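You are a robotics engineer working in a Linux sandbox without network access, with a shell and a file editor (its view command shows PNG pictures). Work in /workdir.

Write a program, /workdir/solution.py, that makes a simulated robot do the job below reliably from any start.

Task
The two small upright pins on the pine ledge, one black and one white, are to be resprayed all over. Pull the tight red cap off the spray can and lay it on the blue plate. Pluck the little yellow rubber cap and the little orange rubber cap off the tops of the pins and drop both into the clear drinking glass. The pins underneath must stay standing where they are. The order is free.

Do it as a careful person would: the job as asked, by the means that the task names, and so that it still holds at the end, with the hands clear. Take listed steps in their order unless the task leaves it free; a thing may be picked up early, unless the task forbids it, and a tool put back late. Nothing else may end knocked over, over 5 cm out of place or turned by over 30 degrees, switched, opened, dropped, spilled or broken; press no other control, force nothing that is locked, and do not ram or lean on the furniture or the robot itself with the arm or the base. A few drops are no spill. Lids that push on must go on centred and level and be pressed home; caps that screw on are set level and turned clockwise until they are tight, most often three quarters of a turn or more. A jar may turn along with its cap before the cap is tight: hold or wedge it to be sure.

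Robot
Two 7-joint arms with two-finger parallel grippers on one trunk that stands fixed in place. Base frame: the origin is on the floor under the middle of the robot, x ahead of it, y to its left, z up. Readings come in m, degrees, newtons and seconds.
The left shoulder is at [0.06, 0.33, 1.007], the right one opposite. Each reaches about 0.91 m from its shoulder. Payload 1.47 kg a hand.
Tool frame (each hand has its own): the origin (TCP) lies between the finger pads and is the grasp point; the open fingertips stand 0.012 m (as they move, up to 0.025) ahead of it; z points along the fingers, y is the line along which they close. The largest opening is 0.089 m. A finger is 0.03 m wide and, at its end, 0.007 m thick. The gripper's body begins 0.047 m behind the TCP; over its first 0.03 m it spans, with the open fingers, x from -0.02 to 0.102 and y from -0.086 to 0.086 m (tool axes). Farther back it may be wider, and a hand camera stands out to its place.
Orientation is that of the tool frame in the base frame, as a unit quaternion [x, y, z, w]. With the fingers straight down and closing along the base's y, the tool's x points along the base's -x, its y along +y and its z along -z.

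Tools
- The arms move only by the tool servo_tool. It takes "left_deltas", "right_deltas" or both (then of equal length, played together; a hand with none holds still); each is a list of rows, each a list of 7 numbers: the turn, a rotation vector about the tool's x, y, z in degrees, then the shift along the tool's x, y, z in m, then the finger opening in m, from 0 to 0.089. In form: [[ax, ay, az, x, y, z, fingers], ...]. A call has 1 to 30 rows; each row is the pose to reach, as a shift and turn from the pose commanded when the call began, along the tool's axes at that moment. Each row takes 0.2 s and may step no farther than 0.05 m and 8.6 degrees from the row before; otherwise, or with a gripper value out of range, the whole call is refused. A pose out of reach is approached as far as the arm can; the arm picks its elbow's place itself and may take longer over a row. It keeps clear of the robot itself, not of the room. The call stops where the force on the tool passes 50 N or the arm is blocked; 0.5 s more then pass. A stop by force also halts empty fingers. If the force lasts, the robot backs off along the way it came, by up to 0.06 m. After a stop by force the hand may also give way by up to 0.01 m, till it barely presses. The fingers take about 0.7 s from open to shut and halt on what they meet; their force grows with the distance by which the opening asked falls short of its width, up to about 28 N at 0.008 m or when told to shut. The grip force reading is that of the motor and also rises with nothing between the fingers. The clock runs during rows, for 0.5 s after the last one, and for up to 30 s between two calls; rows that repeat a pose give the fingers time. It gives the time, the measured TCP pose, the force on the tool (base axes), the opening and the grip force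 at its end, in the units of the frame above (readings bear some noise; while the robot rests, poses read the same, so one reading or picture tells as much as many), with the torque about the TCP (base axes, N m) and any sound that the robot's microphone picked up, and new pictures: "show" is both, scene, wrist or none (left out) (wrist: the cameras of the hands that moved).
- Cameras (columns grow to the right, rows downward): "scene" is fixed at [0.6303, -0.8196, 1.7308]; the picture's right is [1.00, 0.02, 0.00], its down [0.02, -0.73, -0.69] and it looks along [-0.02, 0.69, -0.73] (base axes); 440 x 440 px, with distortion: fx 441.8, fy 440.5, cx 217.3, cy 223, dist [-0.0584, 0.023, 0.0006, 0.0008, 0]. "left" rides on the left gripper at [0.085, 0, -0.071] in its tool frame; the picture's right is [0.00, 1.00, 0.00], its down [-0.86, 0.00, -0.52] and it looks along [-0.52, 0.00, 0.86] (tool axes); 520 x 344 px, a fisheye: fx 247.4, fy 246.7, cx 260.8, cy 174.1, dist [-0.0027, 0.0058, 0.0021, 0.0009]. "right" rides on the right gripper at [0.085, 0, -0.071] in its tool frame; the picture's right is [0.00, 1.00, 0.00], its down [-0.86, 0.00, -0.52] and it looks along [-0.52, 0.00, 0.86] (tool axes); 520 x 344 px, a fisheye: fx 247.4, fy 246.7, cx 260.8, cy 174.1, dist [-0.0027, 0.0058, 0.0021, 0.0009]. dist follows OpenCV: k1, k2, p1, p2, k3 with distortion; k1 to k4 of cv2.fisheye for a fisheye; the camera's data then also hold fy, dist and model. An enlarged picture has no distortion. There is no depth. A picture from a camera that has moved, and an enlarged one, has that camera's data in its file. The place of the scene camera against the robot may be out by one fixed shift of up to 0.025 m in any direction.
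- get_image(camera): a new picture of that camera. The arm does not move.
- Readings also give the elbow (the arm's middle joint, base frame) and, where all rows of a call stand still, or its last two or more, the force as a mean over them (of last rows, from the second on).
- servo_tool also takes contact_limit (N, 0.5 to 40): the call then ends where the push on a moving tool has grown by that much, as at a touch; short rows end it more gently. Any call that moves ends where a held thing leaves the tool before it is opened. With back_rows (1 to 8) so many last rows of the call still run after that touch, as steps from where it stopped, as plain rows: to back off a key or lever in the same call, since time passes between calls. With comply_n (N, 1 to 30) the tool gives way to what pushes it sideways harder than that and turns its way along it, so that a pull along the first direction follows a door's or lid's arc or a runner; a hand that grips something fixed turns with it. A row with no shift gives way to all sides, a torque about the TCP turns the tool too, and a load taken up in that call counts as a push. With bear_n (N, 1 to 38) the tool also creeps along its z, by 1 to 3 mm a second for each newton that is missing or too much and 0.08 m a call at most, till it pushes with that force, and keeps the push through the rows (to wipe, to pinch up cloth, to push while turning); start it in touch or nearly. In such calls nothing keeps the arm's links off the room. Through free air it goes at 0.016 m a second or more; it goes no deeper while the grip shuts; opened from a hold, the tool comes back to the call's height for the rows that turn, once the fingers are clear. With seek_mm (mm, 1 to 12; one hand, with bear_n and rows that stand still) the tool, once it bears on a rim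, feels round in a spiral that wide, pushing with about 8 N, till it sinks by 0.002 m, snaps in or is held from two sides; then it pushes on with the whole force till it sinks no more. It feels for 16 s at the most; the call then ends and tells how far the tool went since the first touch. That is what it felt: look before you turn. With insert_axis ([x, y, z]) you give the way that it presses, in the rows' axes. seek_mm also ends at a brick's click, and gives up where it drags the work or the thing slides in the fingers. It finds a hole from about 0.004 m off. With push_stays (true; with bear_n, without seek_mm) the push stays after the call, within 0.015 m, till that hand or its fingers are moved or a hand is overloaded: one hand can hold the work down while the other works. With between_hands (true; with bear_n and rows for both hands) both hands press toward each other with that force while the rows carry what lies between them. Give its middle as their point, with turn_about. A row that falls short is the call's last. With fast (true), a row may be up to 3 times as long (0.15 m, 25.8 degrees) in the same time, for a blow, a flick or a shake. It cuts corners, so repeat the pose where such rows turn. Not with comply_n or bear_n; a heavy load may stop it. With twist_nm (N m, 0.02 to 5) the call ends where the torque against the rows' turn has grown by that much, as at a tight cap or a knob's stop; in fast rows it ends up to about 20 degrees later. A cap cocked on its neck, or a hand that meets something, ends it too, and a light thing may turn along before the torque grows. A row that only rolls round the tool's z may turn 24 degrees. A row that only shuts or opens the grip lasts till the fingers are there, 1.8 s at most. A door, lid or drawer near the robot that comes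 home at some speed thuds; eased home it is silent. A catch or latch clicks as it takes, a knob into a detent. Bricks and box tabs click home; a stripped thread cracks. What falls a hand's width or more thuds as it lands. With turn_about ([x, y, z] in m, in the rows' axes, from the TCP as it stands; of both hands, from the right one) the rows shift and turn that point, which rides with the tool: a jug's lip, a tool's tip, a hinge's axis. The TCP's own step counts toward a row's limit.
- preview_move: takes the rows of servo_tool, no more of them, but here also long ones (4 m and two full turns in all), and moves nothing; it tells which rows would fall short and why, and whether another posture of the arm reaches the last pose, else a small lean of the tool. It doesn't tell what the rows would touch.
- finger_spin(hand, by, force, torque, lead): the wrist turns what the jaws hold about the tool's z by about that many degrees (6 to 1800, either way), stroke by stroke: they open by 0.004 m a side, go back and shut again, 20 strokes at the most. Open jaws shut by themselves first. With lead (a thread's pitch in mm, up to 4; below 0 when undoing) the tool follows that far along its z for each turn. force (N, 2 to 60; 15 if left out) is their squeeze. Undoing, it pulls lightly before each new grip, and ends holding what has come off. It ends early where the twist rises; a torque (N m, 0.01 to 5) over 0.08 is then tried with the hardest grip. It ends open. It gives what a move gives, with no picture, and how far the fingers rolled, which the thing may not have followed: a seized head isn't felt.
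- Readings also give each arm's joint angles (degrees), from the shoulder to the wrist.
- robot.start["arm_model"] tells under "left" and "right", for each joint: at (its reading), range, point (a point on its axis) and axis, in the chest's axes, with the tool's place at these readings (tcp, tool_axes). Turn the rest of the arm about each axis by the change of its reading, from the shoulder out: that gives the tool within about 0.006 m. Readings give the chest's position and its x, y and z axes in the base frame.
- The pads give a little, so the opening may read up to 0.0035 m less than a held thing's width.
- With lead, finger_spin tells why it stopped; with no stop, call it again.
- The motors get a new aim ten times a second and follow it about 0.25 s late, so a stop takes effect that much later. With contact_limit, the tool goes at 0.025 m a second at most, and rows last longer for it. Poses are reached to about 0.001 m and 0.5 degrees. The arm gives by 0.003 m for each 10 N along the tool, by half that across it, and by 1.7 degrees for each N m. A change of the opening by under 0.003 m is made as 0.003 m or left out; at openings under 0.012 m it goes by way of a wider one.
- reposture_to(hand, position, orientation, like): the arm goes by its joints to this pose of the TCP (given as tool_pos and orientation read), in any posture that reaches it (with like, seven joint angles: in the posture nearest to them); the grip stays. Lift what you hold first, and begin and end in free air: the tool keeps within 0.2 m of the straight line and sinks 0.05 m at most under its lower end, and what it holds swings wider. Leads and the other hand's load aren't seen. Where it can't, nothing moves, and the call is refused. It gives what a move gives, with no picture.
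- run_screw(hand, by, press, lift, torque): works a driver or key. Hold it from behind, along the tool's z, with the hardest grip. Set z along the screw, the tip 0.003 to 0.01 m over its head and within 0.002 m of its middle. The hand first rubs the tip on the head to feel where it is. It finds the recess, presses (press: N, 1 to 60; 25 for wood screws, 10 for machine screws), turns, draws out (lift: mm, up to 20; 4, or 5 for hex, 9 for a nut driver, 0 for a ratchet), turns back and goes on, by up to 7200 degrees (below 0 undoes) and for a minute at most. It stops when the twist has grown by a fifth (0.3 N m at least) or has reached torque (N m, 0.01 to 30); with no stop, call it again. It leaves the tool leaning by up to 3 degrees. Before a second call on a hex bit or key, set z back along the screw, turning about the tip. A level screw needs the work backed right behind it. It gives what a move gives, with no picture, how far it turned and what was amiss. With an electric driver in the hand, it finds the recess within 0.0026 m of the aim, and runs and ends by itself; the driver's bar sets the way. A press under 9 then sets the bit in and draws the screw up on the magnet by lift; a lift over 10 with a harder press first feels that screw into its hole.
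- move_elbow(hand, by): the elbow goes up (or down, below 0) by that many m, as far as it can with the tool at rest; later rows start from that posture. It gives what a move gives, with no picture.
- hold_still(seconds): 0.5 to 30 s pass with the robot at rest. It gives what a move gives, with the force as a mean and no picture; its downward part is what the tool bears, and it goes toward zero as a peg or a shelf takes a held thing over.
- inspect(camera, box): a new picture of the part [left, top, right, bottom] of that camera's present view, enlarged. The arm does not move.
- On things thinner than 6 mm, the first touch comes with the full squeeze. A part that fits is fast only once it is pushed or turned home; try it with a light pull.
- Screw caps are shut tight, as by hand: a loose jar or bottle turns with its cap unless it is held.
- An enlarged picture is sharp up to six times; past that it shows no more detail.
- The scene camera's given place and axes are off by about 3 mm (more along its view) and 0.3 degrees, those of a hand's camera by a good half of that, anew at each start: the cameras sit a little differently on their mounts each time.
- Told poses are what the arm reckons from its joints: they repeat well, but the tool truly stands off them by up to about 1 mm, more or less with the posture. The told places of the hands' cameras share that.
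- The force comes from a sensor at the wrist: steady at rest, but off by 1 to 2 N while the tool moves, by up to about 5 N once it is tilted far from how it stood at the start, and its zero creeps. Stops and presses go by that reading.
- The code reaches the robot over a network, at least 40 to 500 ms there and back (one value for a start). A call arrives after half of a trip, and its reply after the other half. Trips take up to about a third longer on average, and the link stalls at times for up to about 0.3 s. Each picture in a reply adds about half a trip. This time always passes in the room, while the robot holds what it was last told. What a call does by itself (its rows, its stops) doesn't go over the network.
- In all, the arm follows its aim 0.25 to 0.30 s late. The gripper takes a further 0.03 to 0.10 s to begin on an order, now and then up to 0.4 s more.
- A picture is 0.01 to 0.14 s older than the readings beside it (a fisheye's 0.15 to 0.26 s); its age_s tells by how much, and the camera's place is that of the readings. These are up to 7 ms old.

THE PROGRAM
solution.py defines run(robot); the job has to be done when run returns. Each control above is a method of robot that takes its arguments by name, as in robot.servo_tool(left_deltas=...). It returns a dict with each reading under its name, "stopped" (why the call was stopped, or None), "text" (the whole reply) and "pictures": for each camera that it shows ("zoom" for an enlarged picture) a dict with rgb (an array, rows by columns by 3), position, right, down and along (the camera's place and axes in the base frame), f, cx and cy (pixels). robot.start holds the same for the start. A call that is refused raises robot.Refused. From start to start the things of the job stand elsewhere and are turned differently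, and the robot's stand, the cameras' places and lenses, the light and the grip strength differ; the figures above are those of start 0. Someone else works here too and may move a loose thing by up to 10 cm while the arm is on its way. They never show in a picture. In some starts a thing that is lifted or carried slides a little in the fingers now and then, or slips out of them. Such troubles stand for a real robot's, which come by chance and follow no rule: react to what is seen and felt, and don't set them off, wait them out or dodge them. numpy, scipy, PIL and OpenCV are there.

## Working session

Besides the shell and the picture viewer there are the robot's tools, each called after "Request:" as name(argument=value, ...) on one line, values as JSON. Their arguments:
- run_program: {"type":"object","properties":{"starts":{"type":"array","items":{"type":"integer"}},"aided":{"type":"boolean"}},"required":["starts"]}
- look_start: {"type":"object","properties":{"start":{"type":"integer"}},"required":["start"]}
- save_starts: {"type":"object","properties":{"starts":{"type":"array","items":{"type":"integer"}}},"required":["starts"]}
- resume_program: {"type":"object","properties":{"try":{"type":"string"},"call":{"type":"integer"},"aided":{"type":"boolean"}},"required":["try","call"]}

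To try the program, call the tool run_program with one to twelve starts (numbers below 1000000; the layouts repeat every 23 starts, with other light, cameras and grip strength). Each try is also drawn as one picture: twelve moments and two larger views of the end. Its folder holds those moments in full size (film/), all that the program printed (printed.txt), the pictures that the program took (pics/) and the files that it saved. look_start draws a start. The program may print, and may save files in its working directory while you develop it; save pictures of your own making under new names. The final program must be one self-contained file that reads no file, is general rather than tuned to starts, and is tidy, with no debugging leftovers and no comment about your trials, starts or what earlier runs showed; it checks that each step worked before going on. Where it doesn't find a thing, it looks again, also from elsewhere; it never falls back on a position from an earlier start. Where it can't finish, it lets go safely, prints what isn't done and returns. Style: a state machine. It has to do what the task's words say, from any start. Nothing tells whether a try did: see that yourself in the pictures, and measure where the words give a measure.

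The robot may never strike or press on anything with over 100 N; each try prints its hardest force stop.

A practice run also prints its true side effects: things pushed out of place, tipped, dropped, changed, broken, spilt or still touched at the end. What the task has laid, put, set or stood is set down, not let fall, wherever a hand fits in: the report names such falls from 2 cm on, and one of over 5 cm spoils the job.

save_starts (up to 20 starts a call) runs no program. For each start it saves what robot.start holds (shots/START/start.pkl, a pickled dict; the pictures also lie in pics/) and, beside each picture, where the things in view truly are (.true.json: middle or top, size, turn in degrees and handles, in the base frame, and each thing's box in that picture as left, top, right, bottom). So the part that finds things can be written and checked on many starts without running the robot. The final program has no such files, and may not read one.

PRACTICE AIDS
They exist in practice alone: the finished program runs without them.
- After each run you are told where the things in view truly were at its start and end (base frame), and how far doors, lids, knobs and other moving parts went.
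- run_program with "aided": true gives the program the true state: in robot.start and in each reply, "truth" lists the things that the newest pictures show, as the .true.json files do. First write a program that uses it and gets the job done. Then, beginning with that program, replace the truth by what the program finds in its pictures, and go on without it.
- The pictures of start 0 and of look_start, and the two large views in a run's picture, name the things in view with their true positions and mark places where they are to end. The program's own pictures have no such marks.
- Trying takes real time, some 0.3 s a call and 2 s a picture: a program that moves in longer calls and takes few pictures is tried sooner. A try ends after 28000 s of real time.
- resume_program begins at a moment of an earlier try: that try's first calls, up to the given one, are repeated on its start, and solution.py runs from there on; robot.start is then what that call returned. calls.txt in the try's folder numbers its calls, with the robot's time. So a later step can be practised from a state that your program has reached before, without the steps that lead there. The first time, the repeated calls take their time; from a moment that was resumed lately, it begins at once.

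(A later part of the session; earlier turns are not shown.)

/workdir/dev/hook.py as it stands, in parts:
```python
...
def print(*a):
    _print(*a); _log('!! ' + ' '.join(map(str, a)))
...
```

```bash
cd /workdir; sed -n 420,1025p solution.py
```

```text
    The load (solids in the tool frame) travels low and, where it can, keeps
    off the places at which hazard(points) is above zero.
    """
    parts = hand_solids(gap)
    floor = min(start[2], goal[2]) - 1e-6

    def room_at(poses):
        room = clearance(poses, parts, solids)
        if load:
            room = np.minimum(room, clearance(poses, load, solids[1:]))
        return room

    need = min(0.008, room_at(np.array([start, goal])).min() - 0.001)
    reach = min(LEAST_REACH, spare_reach(hand, np.array([start, goal])).min() - 0.002)

    def toll(poses):
        """The cost of a metre of travel at each pose."""
        cost = np.full(len(poses), np.inf)
        open_ = (spare_reach(hand, poses) >= reach) & (poses[:, 2] >= floor) & (poses[:, 0] >= 0.36)
        if open_.any():
            poses = poses[open_]
            room = room_at(poses)
            price = 1 + 6 * ((0.04 - room) / 0.04) ** 2
            if load:
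                price += 40 * (poses[:, 2] - floor) + hazard(poses[:, :3] + axes_of(poses) @ load[0].centre)
            cost[open_] = np.where(room >= need, price, np.inf)
        return cost

    def cost_of(path):
        poses = along(path)
        lengths = np.linalg.norm(np.diff(poses[:, :3], axis=0), axis=1) + 1e-9
        tolls = toll(poses)
        return (lengths * (tolls[1:] + tolls[:-1])).sum() / 2

    direct = np.array([start, goal])
    length = np.linalg.norm(goal[:3] - start[:3])
    if cost_of(direct) <= 1.3 * length + 0.04:
        return direct

    for bulge in (0, 15, -12):
        path = lattice_path(start, goal, bulge, toll)
        if path is not None:
            path = straighten(path, cost_of)
            if np.isfinite(cost_of(path)):
                return path
    if np.isfinite(cost_of(direct)):
        return direct
    raise Setback(f"no free way for the {hand} hand")


def lattice_path(start, goal, bulge, toll, step=0.02):
    """The cheapest path over a lattice; the hand turns by degrees, dipping by bulge more midway."""
    last = np.round((goal[:3] - start[:3]) / step).astype(int)
    if not last.any():
        return None
    low, high = np.minimum(last, 0) - [9, 8, 1], np.maximum(last, 0) + [6, 8, 10]
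    shape = tuple(high - low + 1)
    cells = np.indices(shape).reshape(3, -1).T + low
    gone, left = np.linalg.norm(cells, axis=1), np.linalg.norm(cells - last, axis=1)
    share = gone / (gone + left)
    poses = start + share[:, None] * (goal - start - [*(last * step), 0, 0])
    poses[:, :3] += cells * step
    poses[:, 4] += bulge * np.sin(np.pi * share)
    tolls = np.concatenate([toll(chunk) for chunk in np.array_split(poses, len(poses) // 3000 + 1)])
    number = np.arange(len(poses)).reshape(shape)
    edges = []
    for move in itertools.product((-1, 0, 1), repeat=3):
        if move > (0, 0, 0):
            a = number[tuple(slice(max(-m, 0), n - max(m, 0)) for m, n in zip(move, shape))].ravel()
            b = number[tuple(slice(max(m, 0), n - max(-m, 0)) for m, n in zip(move, shape))].ravel()
            cost = (tolls[a] + tolls[b]) * np.linalg.norm(move)
            free = np.isfinite(cost)
            edges.append((cost[free], a[free], b[free]))
    cost, a, b = map(np.concatenate, zip(*edges))
    graph = sparse.csr_matrix((cost, (a, b)), shape=(len(poses),) * 2)
    first, node = number[tuple(-low)], number[tuple(last - low)]
    _, before = dijkstra(graph, directed=False, indices=first, return_predecessors=True)
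    path = [node]
    while path[-1] != first:
        path.append(before[path[-1]])
        if path[-1] < 0:
            return None
    return poses[path[::-1]]


def straighten(path, cost_of):
    """Cut out the corners of a path wherever the short cut costs no more."""
    costs = [cost_of(path[k:k + 2]) for k in range(len(path) - 1)]
    keep = [0]
    while keep[-1] < len(path) - 1:
        here = keep[-1]
        for there in range(len(path) - 1, here, -1):
            short = cost_of(path[[here, there]]) if there > here + 1 else 0
            if np.isfinite(short) and short <= 1.03 * sum(costs[here:there]):
                keep.append(there)
                break
    return path[keep]


class Room:
    """What is known of the ledge and the things on it."""

    def __init__(self, front):
        self.front = front                          # x of the ledge's front edge; a guess until it is seen
        self.back = self.end = None                 # x of its back edge, y of its right end
        self.tubs = None                            # the row of tubs: front x, back x, right end y
        self.can = self.glass = self.plate = None   # places [x, y]
        self.capped = True
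        self.lid = None                             # a Solid, once it lies somewhere
        self.pins = {}                              # colour of the cap: place
        self.caps = {}                              # colour: middle of a cap that stands or lies free
        self.taken = set()                          # colours of the caps last known in the fingers
        self.in_glass = set()                       # colours of the caps seen in the glass

    def place_of(self, thing):
        if thing == "lid":
            return self.can if self.capped else self.lid.centre[:2]
        return self.caps[thing.split()[0]] if thing.endswith("cap") else getattr(self, thing)

    def forget(self, things):
        """Give up the places of the caps among the things; tells whether any had one."""
        had = [self.caps.pop(colour, None) for colour in COLOURS if colour + " cap" in things]
        if "lid" in things:
            had, self.lid = [*had, self.lid], None
        return any(place is not None for place in had)

    def on_pin(self, colour):
        return self.caps[colour][2] > PIN_TOP

    def lid_on_plate(self):
        return (self.lid is not None and self.plate is not None
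                and np.linalg.norm(self.lid.centre[:2] - self.plate) < PLATE_RADIUS - CAN_RADIUS - 0.01)

    def things(self):
        """The solids of everything that a hand must keep clear of, by name; the ledge comes first."""
        things = {"ledge": [block([self.front, self.end, LEDGE - 0.03], [self.back, 1.5, LEDGE])],
                  "rack": [block([self.back, -1.5, LEDGE - 0.3], [self.back + 0.5, 1.5, 2.0]),
                           rod([self.back + 0.025, -1.5, REEL_HEIGHT], [self.back + 0.025, 1.5, REEL_HEIGHT],
                               REEL_RADIUS)]}
        if self.tubs is not None:
            near, far, end = self.tubs
            things["tubs"] = [block([near, end, LEDGE], [far, 1.5, TUB_TOP])]
        if self.can is not None:
            things["can"] = can_solids(self.can, self.capped)
        if self.glass is not None:
            things["glass"] = [post(self.glass, GLASS_RADIUS, LEDGE, GLASS_TOP)]
        if self.plate is not None:
            things["plate"] = [post(self.plate, PLATE_RADIUS, LEDGE, PLATE_TOP)]
        if self.lid is not None:
            things["lid"] = [self.lid]
        for colour, place in self.pins.items():
            things[colour + " pin"] = [post(place, PIN_RADIUS, LEDGE, PIN_TOP)]
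        for colour, middle in self.caps.items():
            things[colour + " cap"] = [post(middle, PIN_RADIUS, middle[2] - 0.011, middle[2] + 0.011)]
        return things

    def solids(self, *without):
        return [solid for name, solids in self.things().items() if name not in without for solid in solids]

    def inside(self, points):
        """How far the points lie within the ledge's edges."""
        x, y = points[..., 0], points[..., 1]
        return np.minimum(np.minimum(x - self.front, self.back - x), y - self.end)

    def hazard(self, points):
        """How unwelcome it would be if something fell at these points."""
        risk = 6 * np.clip((0.08 - self.inside(points)) / 0.08, 0, 2)
        for place in self.pins.values():
            risk += 8 * np.clip((0.08 - np.linalg.norm(points[:, :2] - place, axis=1)) / 0.05, 0, 1)
        return risk

    def room_for_can(self, places):
        feet = np.c_[places, np.full(len(places), LEDGE + 0.01)]
        room = np.min([solid.distance(feet) for solid in self.solids("ledge", "can")], 0)
        return np.minimum(room, self.inside(feet) + 0.01) - CAN_RADIUS

    def work_spots(self):
        """Free places for the can, those that both arms reach best coming first."""
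        grid = np.array(list(itertools.product(np.arange(self.front + 0.06, self.back - 0.05, 0.025),
                                               np.arange(-0.25, 0.26, 0.02))))
        room = self.room_for_can(grid)
        stretch = np.max([np.linalg.norm(grid - shoulder[:2], axis=1) for shoulder in SHOULDER.values()], 0)
        loss = np.maximum(stretch, 0.72) - 1.5 * np.minimum(room, 0.05)
        if self.can is not None:
            loss += 0.15 * np.linalg.norm(grid - self.can, axis=1)
        order = np.argsort(loss)
        return grid[order[room[order] >= 0.018]]

    def spots_near(self, home):
        """Free places for the can at and about its home, the nearest first."""
        turns = np.radians(np.arange(0, 360, 45))
        ring = np.c_[np.cos(turns), np.sin(turns)]
        places = home + np.vstack([[0, 0], 0.01 * ring, 0.025 * ring])
        return places[self.room_for_can(places) >= 0.004]


# ---------------------------------------------------------------- seeing

def ramp(values, low, high):
    """0 at low, 1 at high, evenly between."""
    return np.clip((values - low) / (high - low), 0, 1).astype(np.float32)


def grid_of(*ticks):
    return np.stack(np.meshgrid(*ticks, indexing="ij"), -1)


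class View:
    """A picture, its camera, and for each colour how surely each pixel shows it."""

    def __init__(self, picture):
        rgb = np.asarray(picture["rgb"])
        self.size = np.array(rgb.shape[1::-1])
        self.position = np.array(picture["position"], float)
        self.axes = np.array([picture["right"], picture["down"], picture["along"]], float)
        self.focal = np.array([picture["f"], picture.get("fy", picture["f"])], float)
        self.centre = np.array([picture["cx"], picture["cy"]], float)
        self.bend = [*picture["dist"][::-1], 1] if picture.get("model") == "fisheye" else None

        soft = cv2.GaussianBlur(rgb.astype(np.float32) / 255, (0, 0), 0.7)
        red, green, blue = cv2.split(soft)
        hue, saturation, value = cv2.split(cv2.cvtColor(soft, cv2.COLOR_RGB2HSV))
        hue, chroma = (hue + 60) % 360 - 60, saturation * value
        wood = (hue > 30) & (hue < 60) & (saturation > 0.35)
        wood = wood & (chroma >= 0.6 * np.percentile(chroma[wood], 95)) if wood.any() else ~wood
        wood_hue, wood_saturation, wood_chroma = (np.median(part[wood]) for part in (hue, saturation, chroma))
        like_wood = ramp(np.abs(hue - wood_hue), 15, 9)
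        vivid = ramp(chroma / wood_chroma, 0.12, 0.3)
        paleness = (1 - saturation) / (1 - wood_saturation)

        self.tones = np.log(soft + 0.05)
        self.light = np.log(0.5 * (red + green) + 0.04)
        self.light -= np.median(self.light[wood])
        self.pine = like_wood * ramp(saturation / wood_saturation, 0.6, 0.9) * ramp(chroma / wood_chroma, 0.4, 0.65)
        self.colours = {
            "red": vivid * ramp(saturation, 0.3, 0.55) * ramp(hue / wood_hue, 0.6, 0.3),
            "orange": vivid * ramp(saturation, 0.4, 0.6) * ramp(hue / wood_hue, 0.82, 0.52) * ramp(hue, 3, 10),
            "yellow": vivid * like_wood * ramp(paleness, 0.9, 0.5),
            "yellow in glass": vivid * like_wood * ramp(paleness, 1.15, 0.8),
            "bare": 1 - self.pine,
            "blue": ramp((blue - red) / (value + 0.04), 0.1, 0.3) * ramp(blue - green, -0.01, 0.02)}

    def pixels(self, points):
        seen = (np.asarray(points, float) - self.position) @ self.axes.T
        aside = np.hypot(seen[..., 0], seen[..., 1]) + 1e-12
        angle = np.minimum(np.arctan2(aside, seen[..., 2]), 1.5)
        radius = np.tan(angle) if self.bend is None else angle * np.polyval(self.bend, angle ** 2)
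        return self.centre + self.focal * seen[..., :2] * (radius / aside)[..., None]

    def sample(self, image, points):
        """The image's values where the points appear; not a number outside the picture."""
        pixels = self.pixels(points).astype(np.float32)
        values = cv2.remap(image, pixels.reshape(len(pixels), -1, 2), None, cv2.INTER_LINEAR, borderValue=[np.nan] * 4)
        return values.reshape(pixels.shape[:-1] + image.shape[2:])

    def pixel_size(self, points):
        """What one pixel spans at these points, m."""
        return np.linalg.norm(np.asarray(points) - self.position, axis=-1) / self.focal[0]

    def leave_out_fingers(self, pose, gap):
        """The black fingers must not be taken for the can's bands or the glass's rim."""
        mask = np.zeros(self.light.shape, np.uint8)
        for pad, back, link in np.reshape(fingers(gap), (2, 3)):
            root = [0, 0.010 * np.sign(pad.centre[1]), -0.050]
            links = np.vstack([link.skin, root])[:, None] + link.pad * np.vstack([np.eye(3), -np.eye(3)])
            for points in (np.vstack([pad.skin, back.skin]), links.reshape(-1, 3)):
                pixels = self.pixels(pose[:3] + points @ axes_of(pose).T)
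                cv2.fillConvexPoly(mask, cv2.convexHull(pixels.astype(np.int32)), 1)
        hidden = ndimage.binary_dilation(mask, iterations=round(0.012 * self.focal[0]))
        self.tones[hidden] = self.light[hidden] = np.nan


class Sight(View):
    """A new picture of a hand's camera, of which parts can be had enlarged."""

    def __init__(self, hand):
        self.hand = hand
        super().__init__(hand.robot.get_image(camera=hand.name)["pictures"][hand.name])
        hand.camera_errors.append(self.fingers_aside(hand.pose))
        self.position -= np.median(hand.camera_errors) * hand.axes[:, 1]
        self.leave_out_fingers(hand.pose, hand.gap)

    def fingers_aside(self, pose):
        """The fingers are mirror images. How far aside their middle appears is how far the camera's told place errs."""
        points = grid_of([0], np.linspace(-0.07, 0.07, 281), np.arange(-0.03, 0.02, 0.002))[0]
        light = np.nan_to_num(self.sample(self.light, pose[:3] + points @ axes_of(pose).T))
        edges = np.tanh(np.diff(light, axis=0) / 0.15)
        return 0.00025 * min(range(-24, 25), key=lambda shift: (edges * np.roll(edges[::-1], shift, 0)).sum())

    def close_up(self, point, radius):
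        half = int(np.clip(radius / self.pixel_size(point), 40, self.size[1] // 2 - 1))
        column, row = np.clip(self.pixels(point), half, self.size - 1 - half).astype(int).tolist()
        box = [column - half, row - half, column + half, row + half]
        picture = self.hand.robot.inspect(camera=self.hand.name, box=box)["pictures"]["zoom"]
        view = View({**picture, "position": self.position})
        view.leave_out_fingers(self.hand.pose, self.hand.gap)
        return view


def span(ticks, shares):
    """The stretch of ticks over which the shares are mostly high."""
< truncated lines 302-314 >
....binary_opening(pine_seen(views, grid_of(xs, ys, [LEDGE]))[..., 0] > 0.5, np.ones((3, 3)))
    patches, _ = ndimage.label(seen)
    pine = patches == np.bincount(patches.ravel(), patches.ravel() > 0).argmax()
    front, back = span(xs, np.minimum(2 * pine[:, (ys > -0.35) & (ys < 0.05)].mean(1), 1))
    if not 0.25 < back - front < 0.42:
        return None
    on_ledge = pine[(xs > front + 0.02) & (xs < back - 0.02)]
    return front, back, span(ys, np.minimum(3 * on_ledge.mean(0), 1))[0]


def find_tubs(views, front, back):
    """The row of tubs: where no camera sees any pine through the space that a tub would fill."""
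    xs, ys = np.arange(front, back, 0.004), np.arange(-0.20, 0.60, 0.004)
    pine = pine_seen(views, grid_of(xs, ys, np.linspace(LEDGE + 0.002, TUB_TOP - 0.002, 9)))
    near, far = span(xs, 1 - 4 * pine[:, ys > 0.40].mean((1, 2)))
    if not 0.08 < far - near < 0.2:
        return None
    clear = ndimage.binary_opening(pine[(xs > near + 0.012) & (xs < far - 0.012), :, -1].mean(0) > 0.15, np.ones(3))
    end = np.max(ys[clear & (ys < 0.45)], initial=ys[0])
    return near - 0.004, far + 0.004, end - 0.004


TURNS = np.radians(np.arange(5, 360, 10))


def rings(middles, radius, turns):
    """Points at these turns on a level circle about each of the middles."""
    return middles[:, None] + radius * np.stack([np.cos(turns), np.sin(turns), 0 * turns], -1)


class Shape:
    """A round thing of one colour: its radii at foot and head, its height, and its axis."""

    def __init__(self, colour, foot, head, height, axis=(0, 0, 1), sides=4):
        self.colour, self.axis = colour, np.array(axis, float)
        self.radii, self.half = (foot, head), height / 2
        self.sides = np.tile(np.linspace(-1, 1, 2 * sides + 1)[1::2], 2)

    def outline(self, eye, middles):
        """Points round the outline as seen from the eye, the way out at each, and their shares of its length."""
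        height = (eye - middles) @ self.axis[:, None]
        facing = eye - middles - height * self.axis
        away = np.linalg.norm(facing, axis=1, keepdims=True) + 1e-9
        graze = np.arccos(np.minimum(np.mean(self.radii) / away, 1))
        ends = np.sign(height) * np.where(np.cos(TURNS) > np.cos(graze), -1, 1)
        levels = np.hstack([ends, self.sides + 0 * graze])
        angles = np.hstack([TURNS + 0 * graze, graze * np.repeat([1, -1], len(self.sides) // 2)])[..., None]
        outward = np.cos(angles) * facing[:, None] + np.sin(angles) * np.cross(self.axis, facing)[:, None]
        outward /= away[..., None]
        points = (middles[:, None] + np.interp(levels, [-1, 1], self.radii)[..., None] * outward
                  + self.half * levels[..., None] * self.axis)
        side = 4 * self.half * np.sin(graze) * away / np.hypot(away, height) / max(len(self.sides), 1)
        lengths = np.hstack([0 * ends + np.mean(self.radii) * 2 * np.pi / len(TURNS), side + 0 * self.sides])
        outward[:, :len(TURNS)] += 0.4 * (ends * np.abs(np.cos(TURNS)))[..., None] * self.axis
        return points, outward, lengths / lengths.sum(1, keepdims=True)

    def step_across(self, view, image, middles, least):
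        """The image's values just within the outline less those just outside, and their shares of its length."""
        points, outward, shares = self.outline(view.position, middles)
        outward *= np.maximum(1.4 * view.pixel_size(middles), least)[:, None, None]
        return np.nan_to_num(view.sample(image, points - outward) - view.sample(image, points + outward)), shares

    def score(self, view, middles, step):
        """How well the picture fits the thing at each of the middles, which lie step apart; 1 at best."""
        contrast, shares = self.step_across(view, view.colours[self.colour], middles, max(step, 0.0012))
        return (shares * contrast).sum(1)


class CanShape(Shape):
    """The glossy can has no colour of its own. It shows by its edges and its two black bands."""

    def score(self, view, middles, step):
        contrast, shares = self.step_across(view, view.tones, middles, max(step, 0.002))
        edges = (shares * np.tanh(np.linalg.norm(contrast, axis=-1) / 0.4)).sum(1)
        facing = view.position - middles
        turns = np.arctan2(facing[:, 1:2], facing[:, :1]) + np.radians(np.linspace(-45, 45, 7))
        upper, lower, before = (
            view.sample(view.light, rings(middles * [1, 1, 0] + [0, 0, LEDGE + height], radius, turns))
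            for radius, height in ((0.032, 0.1395), (0.032, 0.012), (0.040, 0)))
        upper_band = np.nan_to_num(ramp(upper, -0.2, -0.9)).mean(1)
        lower_band = np.nan_to_num(ramp(before - lower, 0, 0.4)).mean(1)
        return edges * upper_band * (0.6 + 0.4 * lower_band)


class RimShape(Shape):
    """The glass shows by its rim, a thin dark ring."""

    def score(self, view, middles, step):
        margin = np.maximum(2.2 * view.pixel_size(middles), 0.0035)[:, None, None]
        within, on, outside = (view.sample(view.light, rings(middles, self.radii[0] + grow, TURNS))
                               for grow in (-margin, 0, margin))
        return np.tanh(np.nan_to_num(np.minimum(within, outside) - on) / 0.2).clip(-0.3).mean(1)


PLATE = Shape("blue", 0.098, 0.098, 0.001, sides=0)
CAN = CanShape(None, 0.032, 0.032, 0.141, sides=10)
RIM = RimShape(None, 0.039, 0.039, 0)
LID = Shape("red", 0.032, 0.031, 0.051)
LYING_LIDS = [Shape("red", 0.032, 0.032, 0.051, (np.cos(turn), np.sin(turn), 0))
              for turn in np.radians(range(0, 180, 15))]
CAPS = {colour: Shape(colour, 0.0118, 0.0088, 0.019, sides=2) for colour in COLOURS}
IN_GLASS = {"orange": "orange", "yellow": "yellow in glass"}
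PIN_FOOT = Shape("bare", 0.011, 0.011, 0.004, sides=0)

MOVED_AT_MOST = 0.13             # how far from its last place a thing is sought
Find = collections.namedtuple("Find", "score middle")


def about(middle, reach, step):
    """A level grid of points round a middle."""
    ticks = np.arange(-round(reach / step), round(reach / step) + 1) * step
    return middle + grid_of(ticks, ticks, [0]).reshape(-1, 3)


def search(view, shape, middles, step, count=1):
    """The best places for a shape, apart from one another, each refined on ever finer grids."""
    parts = np.array_split(middles, len(middles) // 4000 + 1)
    scores = np.concatenate([shape.score(view, part, step) for part in parts])
    finds = []
    for _ in range(count):
        middle, fine = middles[scores.argmax()], step
        scores[np.linalg.norm(middles - middle, axis=1) < 0.025] = -1
        while fine > 0.0004:
            fine /= 3
            near = about(middle, 4 * fine, fine)
            values = shape.score(view, near, fine)
            middle = near[values.argmax()]
        finds.append(Find(values.max(), middle))
    return sorted(finds, key=lambda find: -find.score)


def convincing(find, score, place):
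    """Whether a find has that score; a thing partly hidden needs less if it is in its known place."""
    in_place = place is not None and np.linalg.norm(find.middle[:len(place)] - place) < 0.012
    return find.score > (0.6 * score if in_place else score)


class Look:
    """One look through a hand's camera, which brings the room up to date."""

    def __init__(self, sight, room):
        self.sight, self.room = sight, room

    def finds(self, thing):
        """Seek a thing and note its place; tells whether it was found."""
        if thing.endswith("cap"):
            return self.finds_cap(thing.split()[0])
        if thing == "lid" and not self.room.capped:
            return self.finds_lid()
        find = getattr(self, thing)()
        if find:
            self.note("can" if thing == "lid" else thing, find)
        return find is not None

    def note(self, thing, find):
        """A look from afar is less exact; it changes a known place only if the thing has plainly been moved."""
        place = getattr(self.room, thing)
        if (place is None or np.linalg.norm(find.middle[:2] - place) > 0.02
                or np.linalg.norm(find.middle - self.sight.position) < 0.36):
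            setattr(self.room, thing, find.middle[:2])

    def glance_at(self, thing):
        """Note the place of a bystander, if it shows plainly."""
        find = self.glass(enlarge=False) if thing == "glass" else getattr(self, thing)()
        if find and find.score > {"can": 0.6, "plate": 0.45, "glass": 0.4}[thing]:
            self.note(thing, find)

    def seek(self, shape, height, step, near, count=1, view=None):
        """Search the ledge for a shape whose middle is at that height; only near a place, if one is given."""
        room = self.room
        middles = grid_of(np.arange(room.front, room.back, step), np.arange(room.end, 0.45, step), [height])
        middles = middles.reshape(-1, 3)
        if near is not None:
            distances = np.linalg.norm(middles[:, :2] - near[:2], axis=1)
            middles = middles[distances <= distances.min() + MOVED_AT_MOST]
        return search(view or self.sight, shape, middles, step, count)

    def closer(self, shape, find, radius):
        """A view that shows a find in detail, and the find as it is there."""
        if self.sight.pixel_size(find.middle) < 0.001:
            return self.sight, find
        view = self.sight.close_up(find.middle, radius)
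        return view, search(view, shape, about(find.middle, 0.012, 0.001), 0.001)[0]

    def plate(self):
        find = self.seek(PLATE, PLATE_TOP - 0.001, 0.012, self.room.plate)[0]
        return find if convincing(find, 0.3, self.room.plate) else None

    def lid(self):
        """The lid on the can."""
        find = self.seek(LID, LID_TOP - LID_HEIGHT / 2, 0.006, self.room.can)[0]
        return find if find.score > 0.45 else None

    def can(self):
        find = self.lid() if self.room.capped else None
        if find or self.room.can is None:
            return find
        find = self.seek(CAN, LEDGE + 0.0755, 0.005, self.room.can)[0]
        return find if convincing(find, 0.52, self.room.can) else None

    def glass(self, enlarge=True):
        """From afar the rim may be too faint for the plain picture; enlarged pieces of it are searched next."""
        room, views = self.room, [self.sight]
        if enlarge:
            pieces = [room.glass] if room.glass is not None else [
                [(room.front + room.back) / 2, y] for y in np.arange(room.end + 0.12, 0.4, 0.22)]
            views = itertools.chain(views, (self.sight.close_up([*piece, GLASS_TOP], 0.17) for piece in pieces))
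        for view in views:
            for find in self.seek(RIM, GLASS_TOP - 0.001, 0.003, room.glass, 3 if view is self.sight else 1, view):
                if enlarge and find.score > 0.08:
                    _, find = self.closer(RIM, find, 0.08)
                if convincing(find, 0.33, room.glass):
                    return find
        return None

    def finds_lid(self):
        """The lid may stand or lie, or have fallen back onto the can."""
        room = self.room
        near = None if room.lid is None else room.lid.centre
        find, shape = self.seek(LID, PLATE_WELL + LID_HEIGHT / 2, 0.006, near)[0], LID
        middle = find.middle
        if np.linalg.norm(middle[:2] - room.plate) > PLATE_RADIUS:
            find = search(self.sight, LID, about(middle - [0, 0, PLATE_WELL - LEDGE], 0.02, 0.004), 0.004)[0]
        for lying in LYING_LIDS:
            middles = about(find.middle * [1, 1, 0] + [0, 0, middle[2] + 0.002], 0.03, 0.004)
            other = search(self.sight, lying, middles, 0.004)[0]
            if other.score > find.score + 0.05 * (shape is LID):
                find, shape = other, lying
        if room.lid is None:
            on_can = search(self.sight, LID, about([*room.can, LID_TOP - LID_HEIGHT / 2], 0.012, 0.004), 0.004)[0]
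            if on_can.score > max(find.score, 0.4):
                room.capped, room.lid = True, None
                return True
        if find.score < 0.4:
            return False
        axes = Rotation.align_vectors([shape.axis], [[0, 0, 1]])[0].as_matrix()
        room.lid = Solid(find.middle, [CAN_RADIUS, CAN_RADIUS, LID_HEIGHT / 2], axes, cylinder=True)
        return True

    def finds_cap(self, colour):
        """A rubber cap may be in the glass, on its pin, or lie loose."""
        room, shape = self.room, CAPS[colour]
        if colour in room.taken and self.shows_in_glass(colour):
            room.in_glass.add(colour)
            return True
        for on_pin, height in ((True, PIN_TOP), (False, LEDGE)):
            for find in self.seek(shape, height + CAP_HEIGHT / 2, 0.003, room.caps.get(colour), 3):
                if find.score < 0.2 or self.hidden(find.middle) or self.through_glass(find.middle):
                    continue
                view, find = self.closer(shape, find, 0.04)
                if (convincing(find, 0.45 if on_pin else 0.35, room.caps.get(colour))
                        and (not on_pin or self.pin_under(view, colour, find))):
                    room.caps[colour] = find.middle
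                    room.taken.discard(colour)
                    if on_pin:
                        room.pins[colour] = find.middle[:2]
                    return True
        return False

    def shows_in_glass(self, colour):
        floor = np.array([*self.room.glass, GLASS_FLOOR + CAP_HEIGHT / 2])
        if self.hidden(floor):
            return False
        view = self.sight.close_up(floor, 0.06)
        patches = rings(about(floor, 0.018, 0.003), 0.006, TURNS)
        return np.nan_to_num(view.sample(view.colours[IN_GLASS[colour]], patches)).mean(1).max() > 0.7

    def hidden(self, point):
        """Whether the can, its lid or the tubs stand between the camera and that point."""
        line = np.linspace(self.sight.position, point, 80)
        things = self.room.things()
        return any(solid.distance(line).min() < 0.004
                   for name in ("can", "lid", "tubs") for solid in things.get(name, []))

    def through_glass(self, middle):
        """Whether what appears at that place might as well be at the bottom of the glass."""
        if self.room.glass is None:
            return False
        ray = middle - self.sight.position
        floor = self.sight.position + ray * (GLASS_FLOOR + CAP_HEIGHT / 2 - self.sight.position[2]) / ray[2]
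        return np.linalg.norm(floor[:2] - self.room.glass) < GLASS_RADIUS - 0.002

    def pin_under(self, view, colour, find):
        if np.linalg.norm(find.middle[:2] - self.room.pins.get(colour, np.inf)) < 0.008:
            return True
        foot = find.middle * [1, 1, 0] + [0, 0, LEDGE + 0.002]
        return search(view, PIN_FOOT, about(foot, 0.002, 0.001), 0.001)[0].score > 0.3


# ----------------------------------------------------------------- hands

# Joint angles, alike for both arms, with the hand hanging down and the elbow outward.
HANGING_JOINTS = [-38, 19, 70, 51, -21, 121, 10]
```

```bash
cd /workdir; sed -n 1025,1591p solution.py
```

```text
HANGING_JOINTS = [-38, 19, 70, 51, -21, 121, 10]

CAN_FELT = 2.5                   # N; a hand that bears the can feels more than this
CAN_LEG = 0.02                   # dragged this far by its neck, the can still rights itself


def rows_to(poses, position, axes):
    """The turns and shifts that lead to the poses from a tool at that position with those axes."""
    turns = Rotation.from_matrix(axes.T @ axes_of(poses)).as_rotvec(degrees=True)
    return np.c_[turns, (poses[:, :3] - position) @ axes]


class Hand:
    """One arm with its gripper."""

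    def __init__(self, robot, name, readings):
        self.robot, self.name, self.readings = robot, name, readings
        self.opening = OPEN          # as asked
        self.holds = None            # the name of the held thing
        self.width = 0.0             # the gap that it gave when it was gripped
        self.pitch = 0.0             # the hand's pitch then
        self.load = []               # its solids, in the tool frame
        self.unloaded = 0.0          # the upward force before it was gripped
        self.way_out = None          # where to back off to from a grasp
        self.camera_errors = []      # sideways, as each picture showed it

    def reading(self, what):
        return np.array(self.readings[f"{self.name}_{what}"], float)

    @property
    def gap(self):
        return float(self.reading("finger_gap"))

    @property
    def borne(self):
        """How hard the held thing pulls the hand down."""
        return self.unloaded - self.reading("contact_force")[2]

    @property
    def axes(self):
        return Rotation.from_quat(self.reading("orientation")).as_matrix()

    @property
    def pose(self):
        _, y, z = self.axes.T
        heading = np.arctan2(y[0], -y[1])
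        pitch = np.arctan2(-z[2], z[0] * np.cos(heading) + z[1] * np.sin(heading))
        return np.array([*self.reading("tool_pos"), np.degrees(heading), np.degrees(pitch)])

    def solids(self):
        return [part.in_room(self.pose) for part in hand_solids(self.gap) + self.load]

    def send(self, rows, **options):
        rows = [[*map(float, row), self.opening] for row in rows]
        reply = self.robot.servo_tool(**{f"{self.name}_deltas": rows}, **options)
        self.readings.update(reply)
        if self.holds and self.gap < max(self.width - 0.008, self.opening + 0.0015):
            lost, self.holds, self.load = self.holds, None, []
            raise Slip(lost)
        return reply["stopped"]

    def follow(self, path, step, **options):
        """Go through the poses, pausing at each; tells why it stopped early, if it did."""
        poses = np.vstack([np.vstack([along([a, b], step, 6.0)[1:], b]) for a, b in zip(path[:-1], path[1:])])
        position, axes = self.reading("tool_pos"), self.axes
        for first in range(0, len(poses), 29):
            part = poses[first:first + 29]
            stopped = self.send(rows_to(part, position, axes), **options)
            if stopped:
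                return stopped
            position, axes = part[-1, :3], axes_of(part[-1])
        return None

    def go(self, path, step=0.025, **options):
        """Go through the poses and make sure of arriving."""
        goal = path[-1]
        stopped = self.follow(path, step, **options)
        if not stopped and 0.002 < np.linalg.norm(self.pose[:3] - goal[:3]) < 0.020:
            stopped = self.follow([self.pose, goal], step, **options)
        if stopped or np.linalg.norm(self.pose[:3] - goal[:3]) > 0.004:
            raise Setback(f"the {self.name} hand did not arrive ({stopped or 'it fell short'})")

    def reaches(self, path):
        poses = along(path, 0.03, 10.0)
        poses = poses[np.linspace(1, len(poses) - 1, min(len(poses) - 1, 30)).round().astype(int)]
        rows = [[*row, self.opening] for row in rows_to(poses, self.reading("tool_pos"), self.axes).tolist()]
        return "short" not in self.robot.preview_move(**{f"{self.name}_deltas": rows})["text"]

    @property
    def hanging(self):
        side = SIDE[self.name]
        return np.array([0.50, 0.27 * side, 1.27, -10 * side, 90])

    def unwind(self):
        """Roll the hanging hand round, the way its last joint allows, till its camera is in front."""
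        start = self.pose
        roll = self.reading("joint angles")[6] * np.sign(self.robot.start["arm_model"][self.name]["axis"][6][2])
        start[3] += 360 * round((roll - start[3]) / 360)
        self.follow([start, self.hanging - [0.05, 0, 0, 0, 0]], 0.04)

    def turn_elbow_out(self, rest):
        """Go to rest by way of hanging down, so as to arrive in the posture that reaches farthest."""
        orientation = Rotation.from_matrix(axes_of(self.hanging)).as_quat().tolist()
        self.readings.update(self.robot.reposture_to(
            hand=self.name, position=self.hanging[:3].tolist(), orientation=orientation, like=HANGING_JOINTS))
        self.lower_elbow(1.24)
        self.go_to(rest, 0.04)

    @property
    def elbow_out(self):
        first, second, third = self.reading("joint angles")[:3]
        return first < 0 < second and third > 0

    def move_elbow(self, height):
        """Bring the elbow as near that height as it will go."""
        for _ in range(3):
            by = height - self.reading("elbow")[2]
            if abs(by) > 0.02:
                with contextlib.suppress(self.robot.Refused):
                    self.readings.update(self.robot.move_elbow(hand=self.name, by=float(by)))

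    def lower_elbow(self, height):
        if self.elbow_out and self.reading("elbow")[2] > height:
            self.move_elbow(height)

    def brace_elbow(self):
        """Raise the elbow halfway round, where its joints share the load and the arm lifts twice as much."""
        shoulder, elbow = SHOULDER[self.name], self.reading("elbow")
        arm = point_at(self.pose, WRISTS[0] * [0, 0, 1]) - shoulder
        hub = shoulder + arm * ((elbow - shoulder) @ arm) / (arm @ arm)
        self.move_elbow(hub[2] + 0.58 * np.linalg.norm(elbow - hub))

    def settle(self):
        """At rest, take up the usual posture again."""
        if not self.elbow_out or self.reading("joint angles")[5] < 0:
            with contextlib.suppress(self.robot.Refused):
                self.turn_elbow_out(self.pose)
        self.lower_elbow(1.17)

    def go_to(self, pose, step=0.012, **options):
        self.go([self.pose, pose], step, **options)

    def carry_can(self, path):
        """Take the can along in short legs while it hangs in the fingers; tells whether it arrived."""
        for pose in along(path, CAN_LEG, 6.0)[1:]:
            if self.borne < CAN_FELT or self.follow([self.pose, pose], 0.007):
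                return False
            if np.linalg.norm(self.pose[:3] - pose[:3]) > 0.006:
                raise Setback(f"the {self.name} arm falls short with the can")
        return True

    def rise_by(self, height, step):
        """Move up from the commanded pose, which under a load is not the measured one."""
        shifts = np.linspace(0, height, int(np.ceil(abs(height) / step)) + 1)[1:]
        return self.send([[0, 0, 0, *(shift * self.axes[2])] for shift in [*shifts, height]])

    def set_fingers(self, opening):
        if opening != self.opening:
            self.opening = opening
            self.send([np.zeros(6)] * 2)

    def grip(self, thing, solids, opening, gaps):
        """Shut on a thing, which must show by a gap between the two given ones."""
        self.unloaded = self.reading("contact_force")[2]
        self.set_fingers(opening)
        if not gaps[0] < self.gap < gaps[1]:
            gap = self.gap
            self.set_fingers(opening_for(gaps[1]))
            raise Setback(f"the fingers shut to {gap * 1000:.0f} mm instead of on the {thing}")
        self.holds, self.width, self.pitch = thing, self.gap, self.pose[4]
        self.load = [solid.in_tool(self.pose) for solid in solids]

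    def release(self):
        self.holds, self.load = None, []
        self.set_fingers(opening_for(self.width))

    def set_down(self, depth):
        """Lower the held thing until it stands, at most by depth, and let go of it."""
        start = self.pose
        if not self.follow([start, start - depth * UP], 0.003, contact_limit=3):
            raise Setback(f"the {self.holds} met nothing to stand on")
        self.way_out = backed(self.pose + 0.002 * UP, STAND_OFF)
        self.release()

    def back_off(self):
        if self.way_out is not None and not self.holds:
            way_out, self.way_out = self.way_out, None
            self.go_to(way_out)


# --------------------------------------------------------------- the job

MOST_TRIES = 7                   # at each part of the job
MOST_SETBACKS = 18               # in all
MOST_REGRASPS = 6                # each time the can is carried

# Poses to look from, their x counted from the ledge's front. The first is where the hand rests.
LOOKOUTS = {"right": [[-0.14, -0.22, 1.23, 8, 34], [-0.04, -0.02, 1.23, 12, 44], [-0.06, -0.42, 1.21, 25, 38]],
            "left": [[-0.14, 0.24, 1.23, -22, 34], [-0.04, 0.36, 1.23, -20, 42], [-0.04, 0.10, 1.23, -25, 44]]}
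FIRST_FRONTS = (0.60, 0.52, 0.68)    # fronts to look from until the ledge's own is seen


class Job:
    """The state machine. Each state is a method that returns the next state, or raises a Setback."""

    def __init__(self, robot):
        self.robot = robot
        readings = dict(robot.start)
        self.hands = {name: Hand(robot, name, readings) for name in ("right", "left")}
        self.room = Room(FIRST_FRONTS[0])
        self.task = "ledge"              # the part of the job in hand
        self.hand = None                 # the hand that does it
        self.tries = collections.Counter()
        self.unseen = []                 # what the last survey did not find
        self.can_home = None             # where the can stood before it was carried off
        self.can_turn = 0.0              # how far it has been turned since
        self.can_target = None
        self.regrasps = 0                # on the way there

    def run(self):
        state, setbacks = self.wake, 0
        while state and setbacks < MOST_SETBACKS:
            try:
                state = state()
            except (Setback, self.robot.Refused) as setback:
                print(f"{self.task}: {setback}")
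                state, setbacks = self.recover, setbacks + 1
        self.finish()

    # ---- helpers

    def may_try(self, task):
        return self.tries[task] < MOST_TRIES

    def begin(self, task):
        self.task = task
        self.tries[task] += 1

    def held(self):
        return {hand.holds for hand in self.hands.values()}

    def lookout(self, hand, number=0):
        return np.array(LOOKOUTS[hand.name][number], float) + [self.room.front, 0, 0, 0, 0]

    def obstacles(self, hand, *without):
        other = self.hands["left" if hand.name == "right" else "right"]
        return self.room.solids(*without) + other.solids()

    def way(self, hand, goal):
        if self.room.back is None:
            return [hand.pose, goal]
        path = route(hand.name, hand.pose, goal, hand.gap, self.obstacles(hand, hand.holds), hand.load,
                     self.room.hazard)
        if not hand.reaches(path):
            raise Setback(f"the {hand.name} arm would fall short")
        return path

    def travel(self, hand, goal):
        hand.back_off()
        if np.abs((hand.pose - goal) / [1, 1, 1, 500, 500]).max() > 0.004:
            hand.go(self.way(hand, goal), 0.015 if hand.holds else 0.025)

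    def look_at(self, hand, thing):
        """Find a thing afresh, from farther back if need be, and the large things round it; tells its shift."""
        place, start = self.room.place_of(thing), hand.pose
        for distance in (0, 0.06, 0.12):
            if distance:
                self.travel(hand, backed(start, distance))
            look = Look(Sight(hand), self.room)
            for other in ("can", "plate", "glass"):
                if other != thing and other not in self.held():
                    look.glance_at(other)
            if look.finds(thing):
                return np.pad(self.room.place_of(thing) - place, (0, 5 - len(place)))
        raise Setback(f"the {thing} is not to be seen")

    def close_in(self, hand, thing, opening, plan, spared):
        """Bring the open fingers to the planned grasp, looking on the way in case something is moved."""
        for _ in range(3):
            planned = grasp = plan()
            hand.back_off()
            hand.set_fingers(opening)
            self.travel(hand, backed(grasp, STAND_OFF))
            for distance in (0.4 * STAND_OFF, 0):
                grasp = grasp + self.look_at(hand, thing)
                free = clearance(approach(grasp), hand_solids(opening), self.obstacles(hand, *spared)).min()
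                if np.linalg.norm(grasp - planned) > 0.015 or free < 0.001 or spare_reach(hand.name, grasp) < 0.004:
                    break
                if hand.way_out is None:
                    self.travel(hand, backed(grasp, STAND_OFF))
                hand.way_out = backed(grasp, STAND_OFF)
                hand.go_to(backed(grasp, distance), contact_limit=6)
            else:
                return
        raise Setback(f"the {thing} does not stay in one place")

    def bring_over(self, hand, thing, plan, stand_off):
        """Carry the load to the pose planned over a thing, seeing from stand_off that the thing is still there."""
        for _ in range(4):
            goal = plan()
            self.travel(hand, backed(goal, stand_off))
            shift = self.look_at(hand, thing)
            if np.linalg.norm(shift) < 0.006:
                self.travel(hand, goal + shift)
                return
        raise Setback(f"the {thing} does not stay in one place")

    def cap_grasp(self, hand, colour):
        cap = colour + " cap"
        spared = (cap, colour + " pin") if self.room.on_pin(colour) else (cap,)
        return plan_cap_grasp(hand.name, self.room.caps[colour], self.room.solids(*spared), self.room.on_pin(colour))

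    def hand_for_cap(self, colour):
        """A hand that reaches both the cap and the glass."""
        for hand in self.hands.values():
            with contextlib.suppress(Setback):
                self.cap_grasp(hand, colour)
                plan_drop(hand.name, self.room.glass, CAP_HELD_AT, self.room.solids(colour + " cap"))
                return hand
        return None

    def lay_pose(self, hand, place, *without):
        return plan_lay(hand.name, place, hand.load[0], hand.pitch, hand.width, self.obstacles(hand, *without))

    def can_move(self, hand, target):
        top = LID_TOP if self.room.capped else CAN_TOP
        return plan_can_move(hand.name, self.room.can, target, -self.can_turn, self.room.solids("can"), top)

    def plan_carry(self, targets):
        """Take the first of the targets to which a hand can carry the can."""
        for target in targets:
            for hand in reversed(self.hands.values()):
                with contextlib.suppress(Setback):
                    pick, put = self.can_move(hand, target)
                    load = [solid.in_tool(pick) for solid in can_solids(self.room.can, self.room.capped)]
                    route(hand.name, pick + CAN_LIFT * UP, put + CAN_LIFT * UP, 2 * CAN_RADIUS,
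                          self.room.solids("can"), load, self.room.hazard)
                    self.hand, self.can_target, self.regrasps = hand, target, 0
                    return self.carry_can
        raise Setback("no way to move the can")

    def work_spots(self, colours):
        """Places at which the can may be uncapped and leaves room to deal with these caps."""
        room, here = self.room, self.room.can
        for spot in room.work_spots()[:24]:
            room.can = spot
            fit = all(self.hand_for_cap(colour) for colour in colours)
            room.can = here
            if fit and (not room.capped or plan_uncapping(spot, room.solids("can"), 0.009)):
                yield spot

    def can_astray(self):
        return 0.0 if self.can_home is None else np.linalg.norm(self.room.can - self.can_home)

    def grip_can(self, hand, plan):
        self.close_in(hand, "can", OPEN, plan, ("can",))
        hand.grip("can", can_solids(self.room.can, self.room.capped), 0.05, (0.060, 0.070))

    def let_go(self, hand):
        """Set down what the hand holds: the can where it is, anything else at the nearest free place."""
        if hand.holds != "can":
            spots = self.room.work_spots()
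            for spot in spots[np.argsort(np.linalg.norm(spots - hand.pose[:2], axis=1))[:60:3]]:
                with contextlib.suppress(Setback):
                    self.travel(hand, self.lay_pose(hand, spot))
                    break
        if hand.holds:
            hand.set_down(hand.pose[2] - LEDGE)

    # ---- states

    def wake(self):
        """Turn both hands from hanging down to looking ahead, cameras on top."""
        self.begin("ledge")
        for hand in self.hands.values():
            hand.unwind()
            hand.turn_elbow_out(self.lookout(hand))
        return self.measure_ledge

    def measure_ledge(self):
        room = self.room
        for front in FIRST_FRONTS:
            room.front = front
            for hand in self.hands.values():
                self.travel(hand, self.lookout(hand))
            views = [Sight(hand) for hand in self.hands.values()]
            edges = find_ledge(views)
            if edges:
                room.front, room.back, room.end = edges
                room.tubs = find_tubs(views, room.front, room.back)
                return self.survey
        raise Setback("the ledge is not to be seen")

    def survey(self):
        """Look for everything from the free hands' resting places, and from elsewhere for what is missing."""
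        self.task = "survey"
        room = self.room
        things = ["can", "plate", "glass"] + ["lid"] * (not room.capped)
        things += [colour + " cap" for colour in COLOURS if colour not in room.in_glass]
        self.unseen = [thing for thing in things if thing not in self.held()]
        free = [hand for hand in self.hands.values() if not hand.holds]
        for hand in free:
            self.travel(hand, self.lookout(hand))
            hand.settle()
        for number, hand in itertools.product(range(len(LOOKOUTS["right"])), free):
            if self.unseen:
                self.travel(hand, self.lookout(hand, number))
                look = Look(Sight(hand), room)
                self.unseen = [thing for thing in self.unseen if not look.finds(thing)]
                self.travel(hand, self.lookout(hand))
        return self.survey if room.forget(self.unseen) else self.choose

    def choose(self):
        """Go on with what is held; else the rubber caps, then the red cap, then the can's return."""
        room = self.room
        if room.can is None or room.glass is None or room.plate is None:
            self.begin("survey")
            return self.survey if self.may_try("survey") else None
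        for self.hand in self.hands.values():
            if self.hand.holds:
                self.begin(self.hand.holds)
                return self.lay_lid if self.hand.holds == "lid" else self.drop_cap
        caps = [colour for colour in COLOURS if colour in room.caps and self.may_try(colour + " cap")]
        for colour in caps:
            self.hand = self.hand_for_cap(colour)
            if self.hand:
                self.begin(colour + " cap")
                return self.pluck_cap
        if caps and self.may_try("making room"):
            self.begin("making room")
            with contextlib.suppress(Setback):
                return self.plan_carry(self.work_spots(caps))
        if room.capped and self.may_try("lid"):
            self.begin("lid")
            if plan_uncapping(room.can, room.solids("can")):
                return self.hold_can
            return self.plan_carry(self.work_spots([]))
        if room.lid is not None and not room.lid_on_plate() and self.may_try("lid"):
            with contextlib.suppress(Setback):
                plan_lid_grasp("right", room.lid, room.solids("lid"))
                self.begin("lid")
                return self.pick_up_lid
        if self.can_astray() > 0.015 and self.may_try("can"):
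            self.begin("can")
            return self.plan_carry(room.spots_near(self.can_home))
        return None

    def pluck_cap(self):
        room, hand, cap = self.room, self.hand, self.task
        colour = cap.split()[0]
        self.close_in(hand, cap, CAP_OPEN, lambda: self.cap_grasp(hand, colour), (cap, colour + " pin"))
        hand.grip(cap, [Solid(room.caps[colour], [0, 0, 0], pad=0.015)], 0.013, (0.015, 0.030))
        del room.caps[colour]
        room.taken.add(colour)
        hand.way_out = None
        hand.go_to(hand.pose + CAP_LIFT * UP, 0.005)
        return self.drop_cap

    def drop_cap(self):
        room, hand = self.room, self.hand
        self.bring_over(hand, "glass", lambda: plan_drop(hand.name, room.glass, hand.load[0].centre, room.solids()),
                        DROP_STAND_OFF)
        hand.way_out = backed(hand.pose, DROP_STAND_OFF)
        hand.release()
        return self.survey

    def carry_can(self):
        """Take the can to its target just above the ledge, grasping it anew where it slides down."""
        room, hand = self.room, self.hand
        self.grip_can(hand, lambda: self.can_move(hand, self.can_target)[0])
        if self.can_home is None:
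            self.can_home = room.can
        pick = hand.pose
        put = plan_can_put(hand.name, pick, room.can, self.can_target, -self.can_turn, room.solids("can"))
        try:
            hand.go_to(pick + CAN_LIFT * UP, 0.003)
            arrived = hand.carry_can(self.way(hand, put + CAN_LIFT * UP))
        finally:
            self.can_turn += hand.pose[3] - pick[3]
            room.can = point_at(hand.pose, axes_of(pick).T @ [*(room.can - pick[:2]), 0])[:2]
            hand.way_out = backed(hand.pose, STAND_OFF)
        hand.set_down(CAN_LIFT + 0.02)
        if not arrived:
            self.regrasps += 1
            if self.regrasps > MOST_REGRASPS:
                raise Setback("the can keeps sliding down in the fingers")
            return self.carry_can
        if self.task == "can":
            self.can_home = room.can
        return self.survey

    def hold_can(self):
        def plan():
            poses = plan_uncapping(self.room.can, self.room.solids("can"), LEAST_ROOM)
            if not poses:
                raise Setback("no way to get both hands to the can")
            return poses[0]

        self.grip_can(self.hands["left"], plan)
        return self.pull_lid

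    def pull_lid(self):
        room, left, right = self.room, self.hands["left"], self.hands["right"]
        self.close_in(right, "lid", OPEN, lambda: plan_pull(room.can, room.solids("can"), left.pose), ("can",))
        right.brace_elbow()
        right.grip("lid", [post(room.can, CAN_RADIUS, CAN_SHOULDER, LID_TOP)], 0.05, (0.058, 0.070))
        start = right.pose
        room.capped = False
        stopped = right.rise_by(LID_LIFT, 0.003)
        for _ in range(4):
            if stopped or right.borne < CAN_FELT:
                break
            stopped = right.rise_by(0.01, 0.003)
        if right.pose[2] - start[2] < LID_LIFT - 0.005 or right.borne > CAN_FELT:
            right.follow([right.pose, start], 0.004, contact_limit=30)
            right.release()
            raise Setback("the red cap does not come off")
        right.way_out, self.hand = None, right
        return self.lay_lid

    def lay_lid(self):
        room, hand = self.room, self.hand
        self.bring_over(hand, "plate", lambda: self.lay_pose(hand, room.plate, "plate"), 0)
        lid = hand.load[0]
        hand.set_down(LID_HOVER + 0.015)
        room.lid = lid.in_room(hand.pose)
        return self.recover

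    def pick_up_lid(self):
        room = self.room
        hand = self.hand = self.hands["right"]
        self.close_in(hand, "lid", OPEN, lambda: plan_lid_grasp(hand.name, room.lid, room.solids("lid")), ("lid",))
        hand.grip("lid", [room.lid], 0.04, (0.044, 0.070))
        room.lid, hand.way_out = None, None
        hand.go_to(hand.pose + LID_HOVER * UP, 0.005)
        return self.lay_lid

    def recover(self):
        """Back the empty hands off, let go of the can and of what cannot be delivered, and look afresh."""
        if self.room.back is None:
            return self.wake if self.may_try("ledge") else None
        for hand in self.hands.values():
            hand.back_off()
        for hand in self.hands.values():
            if hand.holds == "can" or hand.holds and not self.may_try(hand.holds):
                self.let_go(hand)
        return self.survey

    def finish(self):
        """Leave the hands empty and clear, and say what is not done."""
        room = self.room
        for hand in self.hands.values():
            with contextlib.suppress(Setback, self.robot.Refused):
                if hand.holds:
                    self.let_go(hand)
                if room.back is not None:
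                    self.travel(hand, self.lookout(hand))
        undone = [f"the {colour} cap is not seen in the glass" for colour in COLOURS if colour not in room.in_glass]
        if not room.lid_on_plate():
            undone.append("the red cap is not seen on the plate")
        if "can" in self.unseen or self.can_astray() > 0.045:
            undone.append("the can is not seen standing in its place")
        print("Not done: " + "; ".join(undone) + "." if undone else "Done.")


def run(robot):
    Job(robot).run()
```

```bash
cd /workdir; python3 - <<'E'
import ast,re,collections
src=open('solution.py').read()
t=ast.parse(src)
defs=set()
for n in ast.walk(t):
    if isinstance(n,(ast.FunctionDef,ast.ClassDef)): defs.add(n.name)
for n in t.body:
    if isinstance(n,ast.Assign):
        for x in n.targets:
            for y in ast.walk(x):
                if isinstance(y,ast.Name): defs.add(y.id)
    if isinstance(n,(ast.Import,ast.ImportFrom)):
        for a in n.names: defs.add(a.asname or a.name)
for d in sorted(defs):
    if len(re.findall(r'\b'+re.escape(d)+r'\b',src))<2: print('unused',d)
print('open(' in src.replace('hand_open(',''))
E
cp solution.py /tmp/sol_final_a.py; md5sum solution.py
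```

```text
unused functools
False
94fefe24481f58b07f1176fd184efbea  solution.py
```

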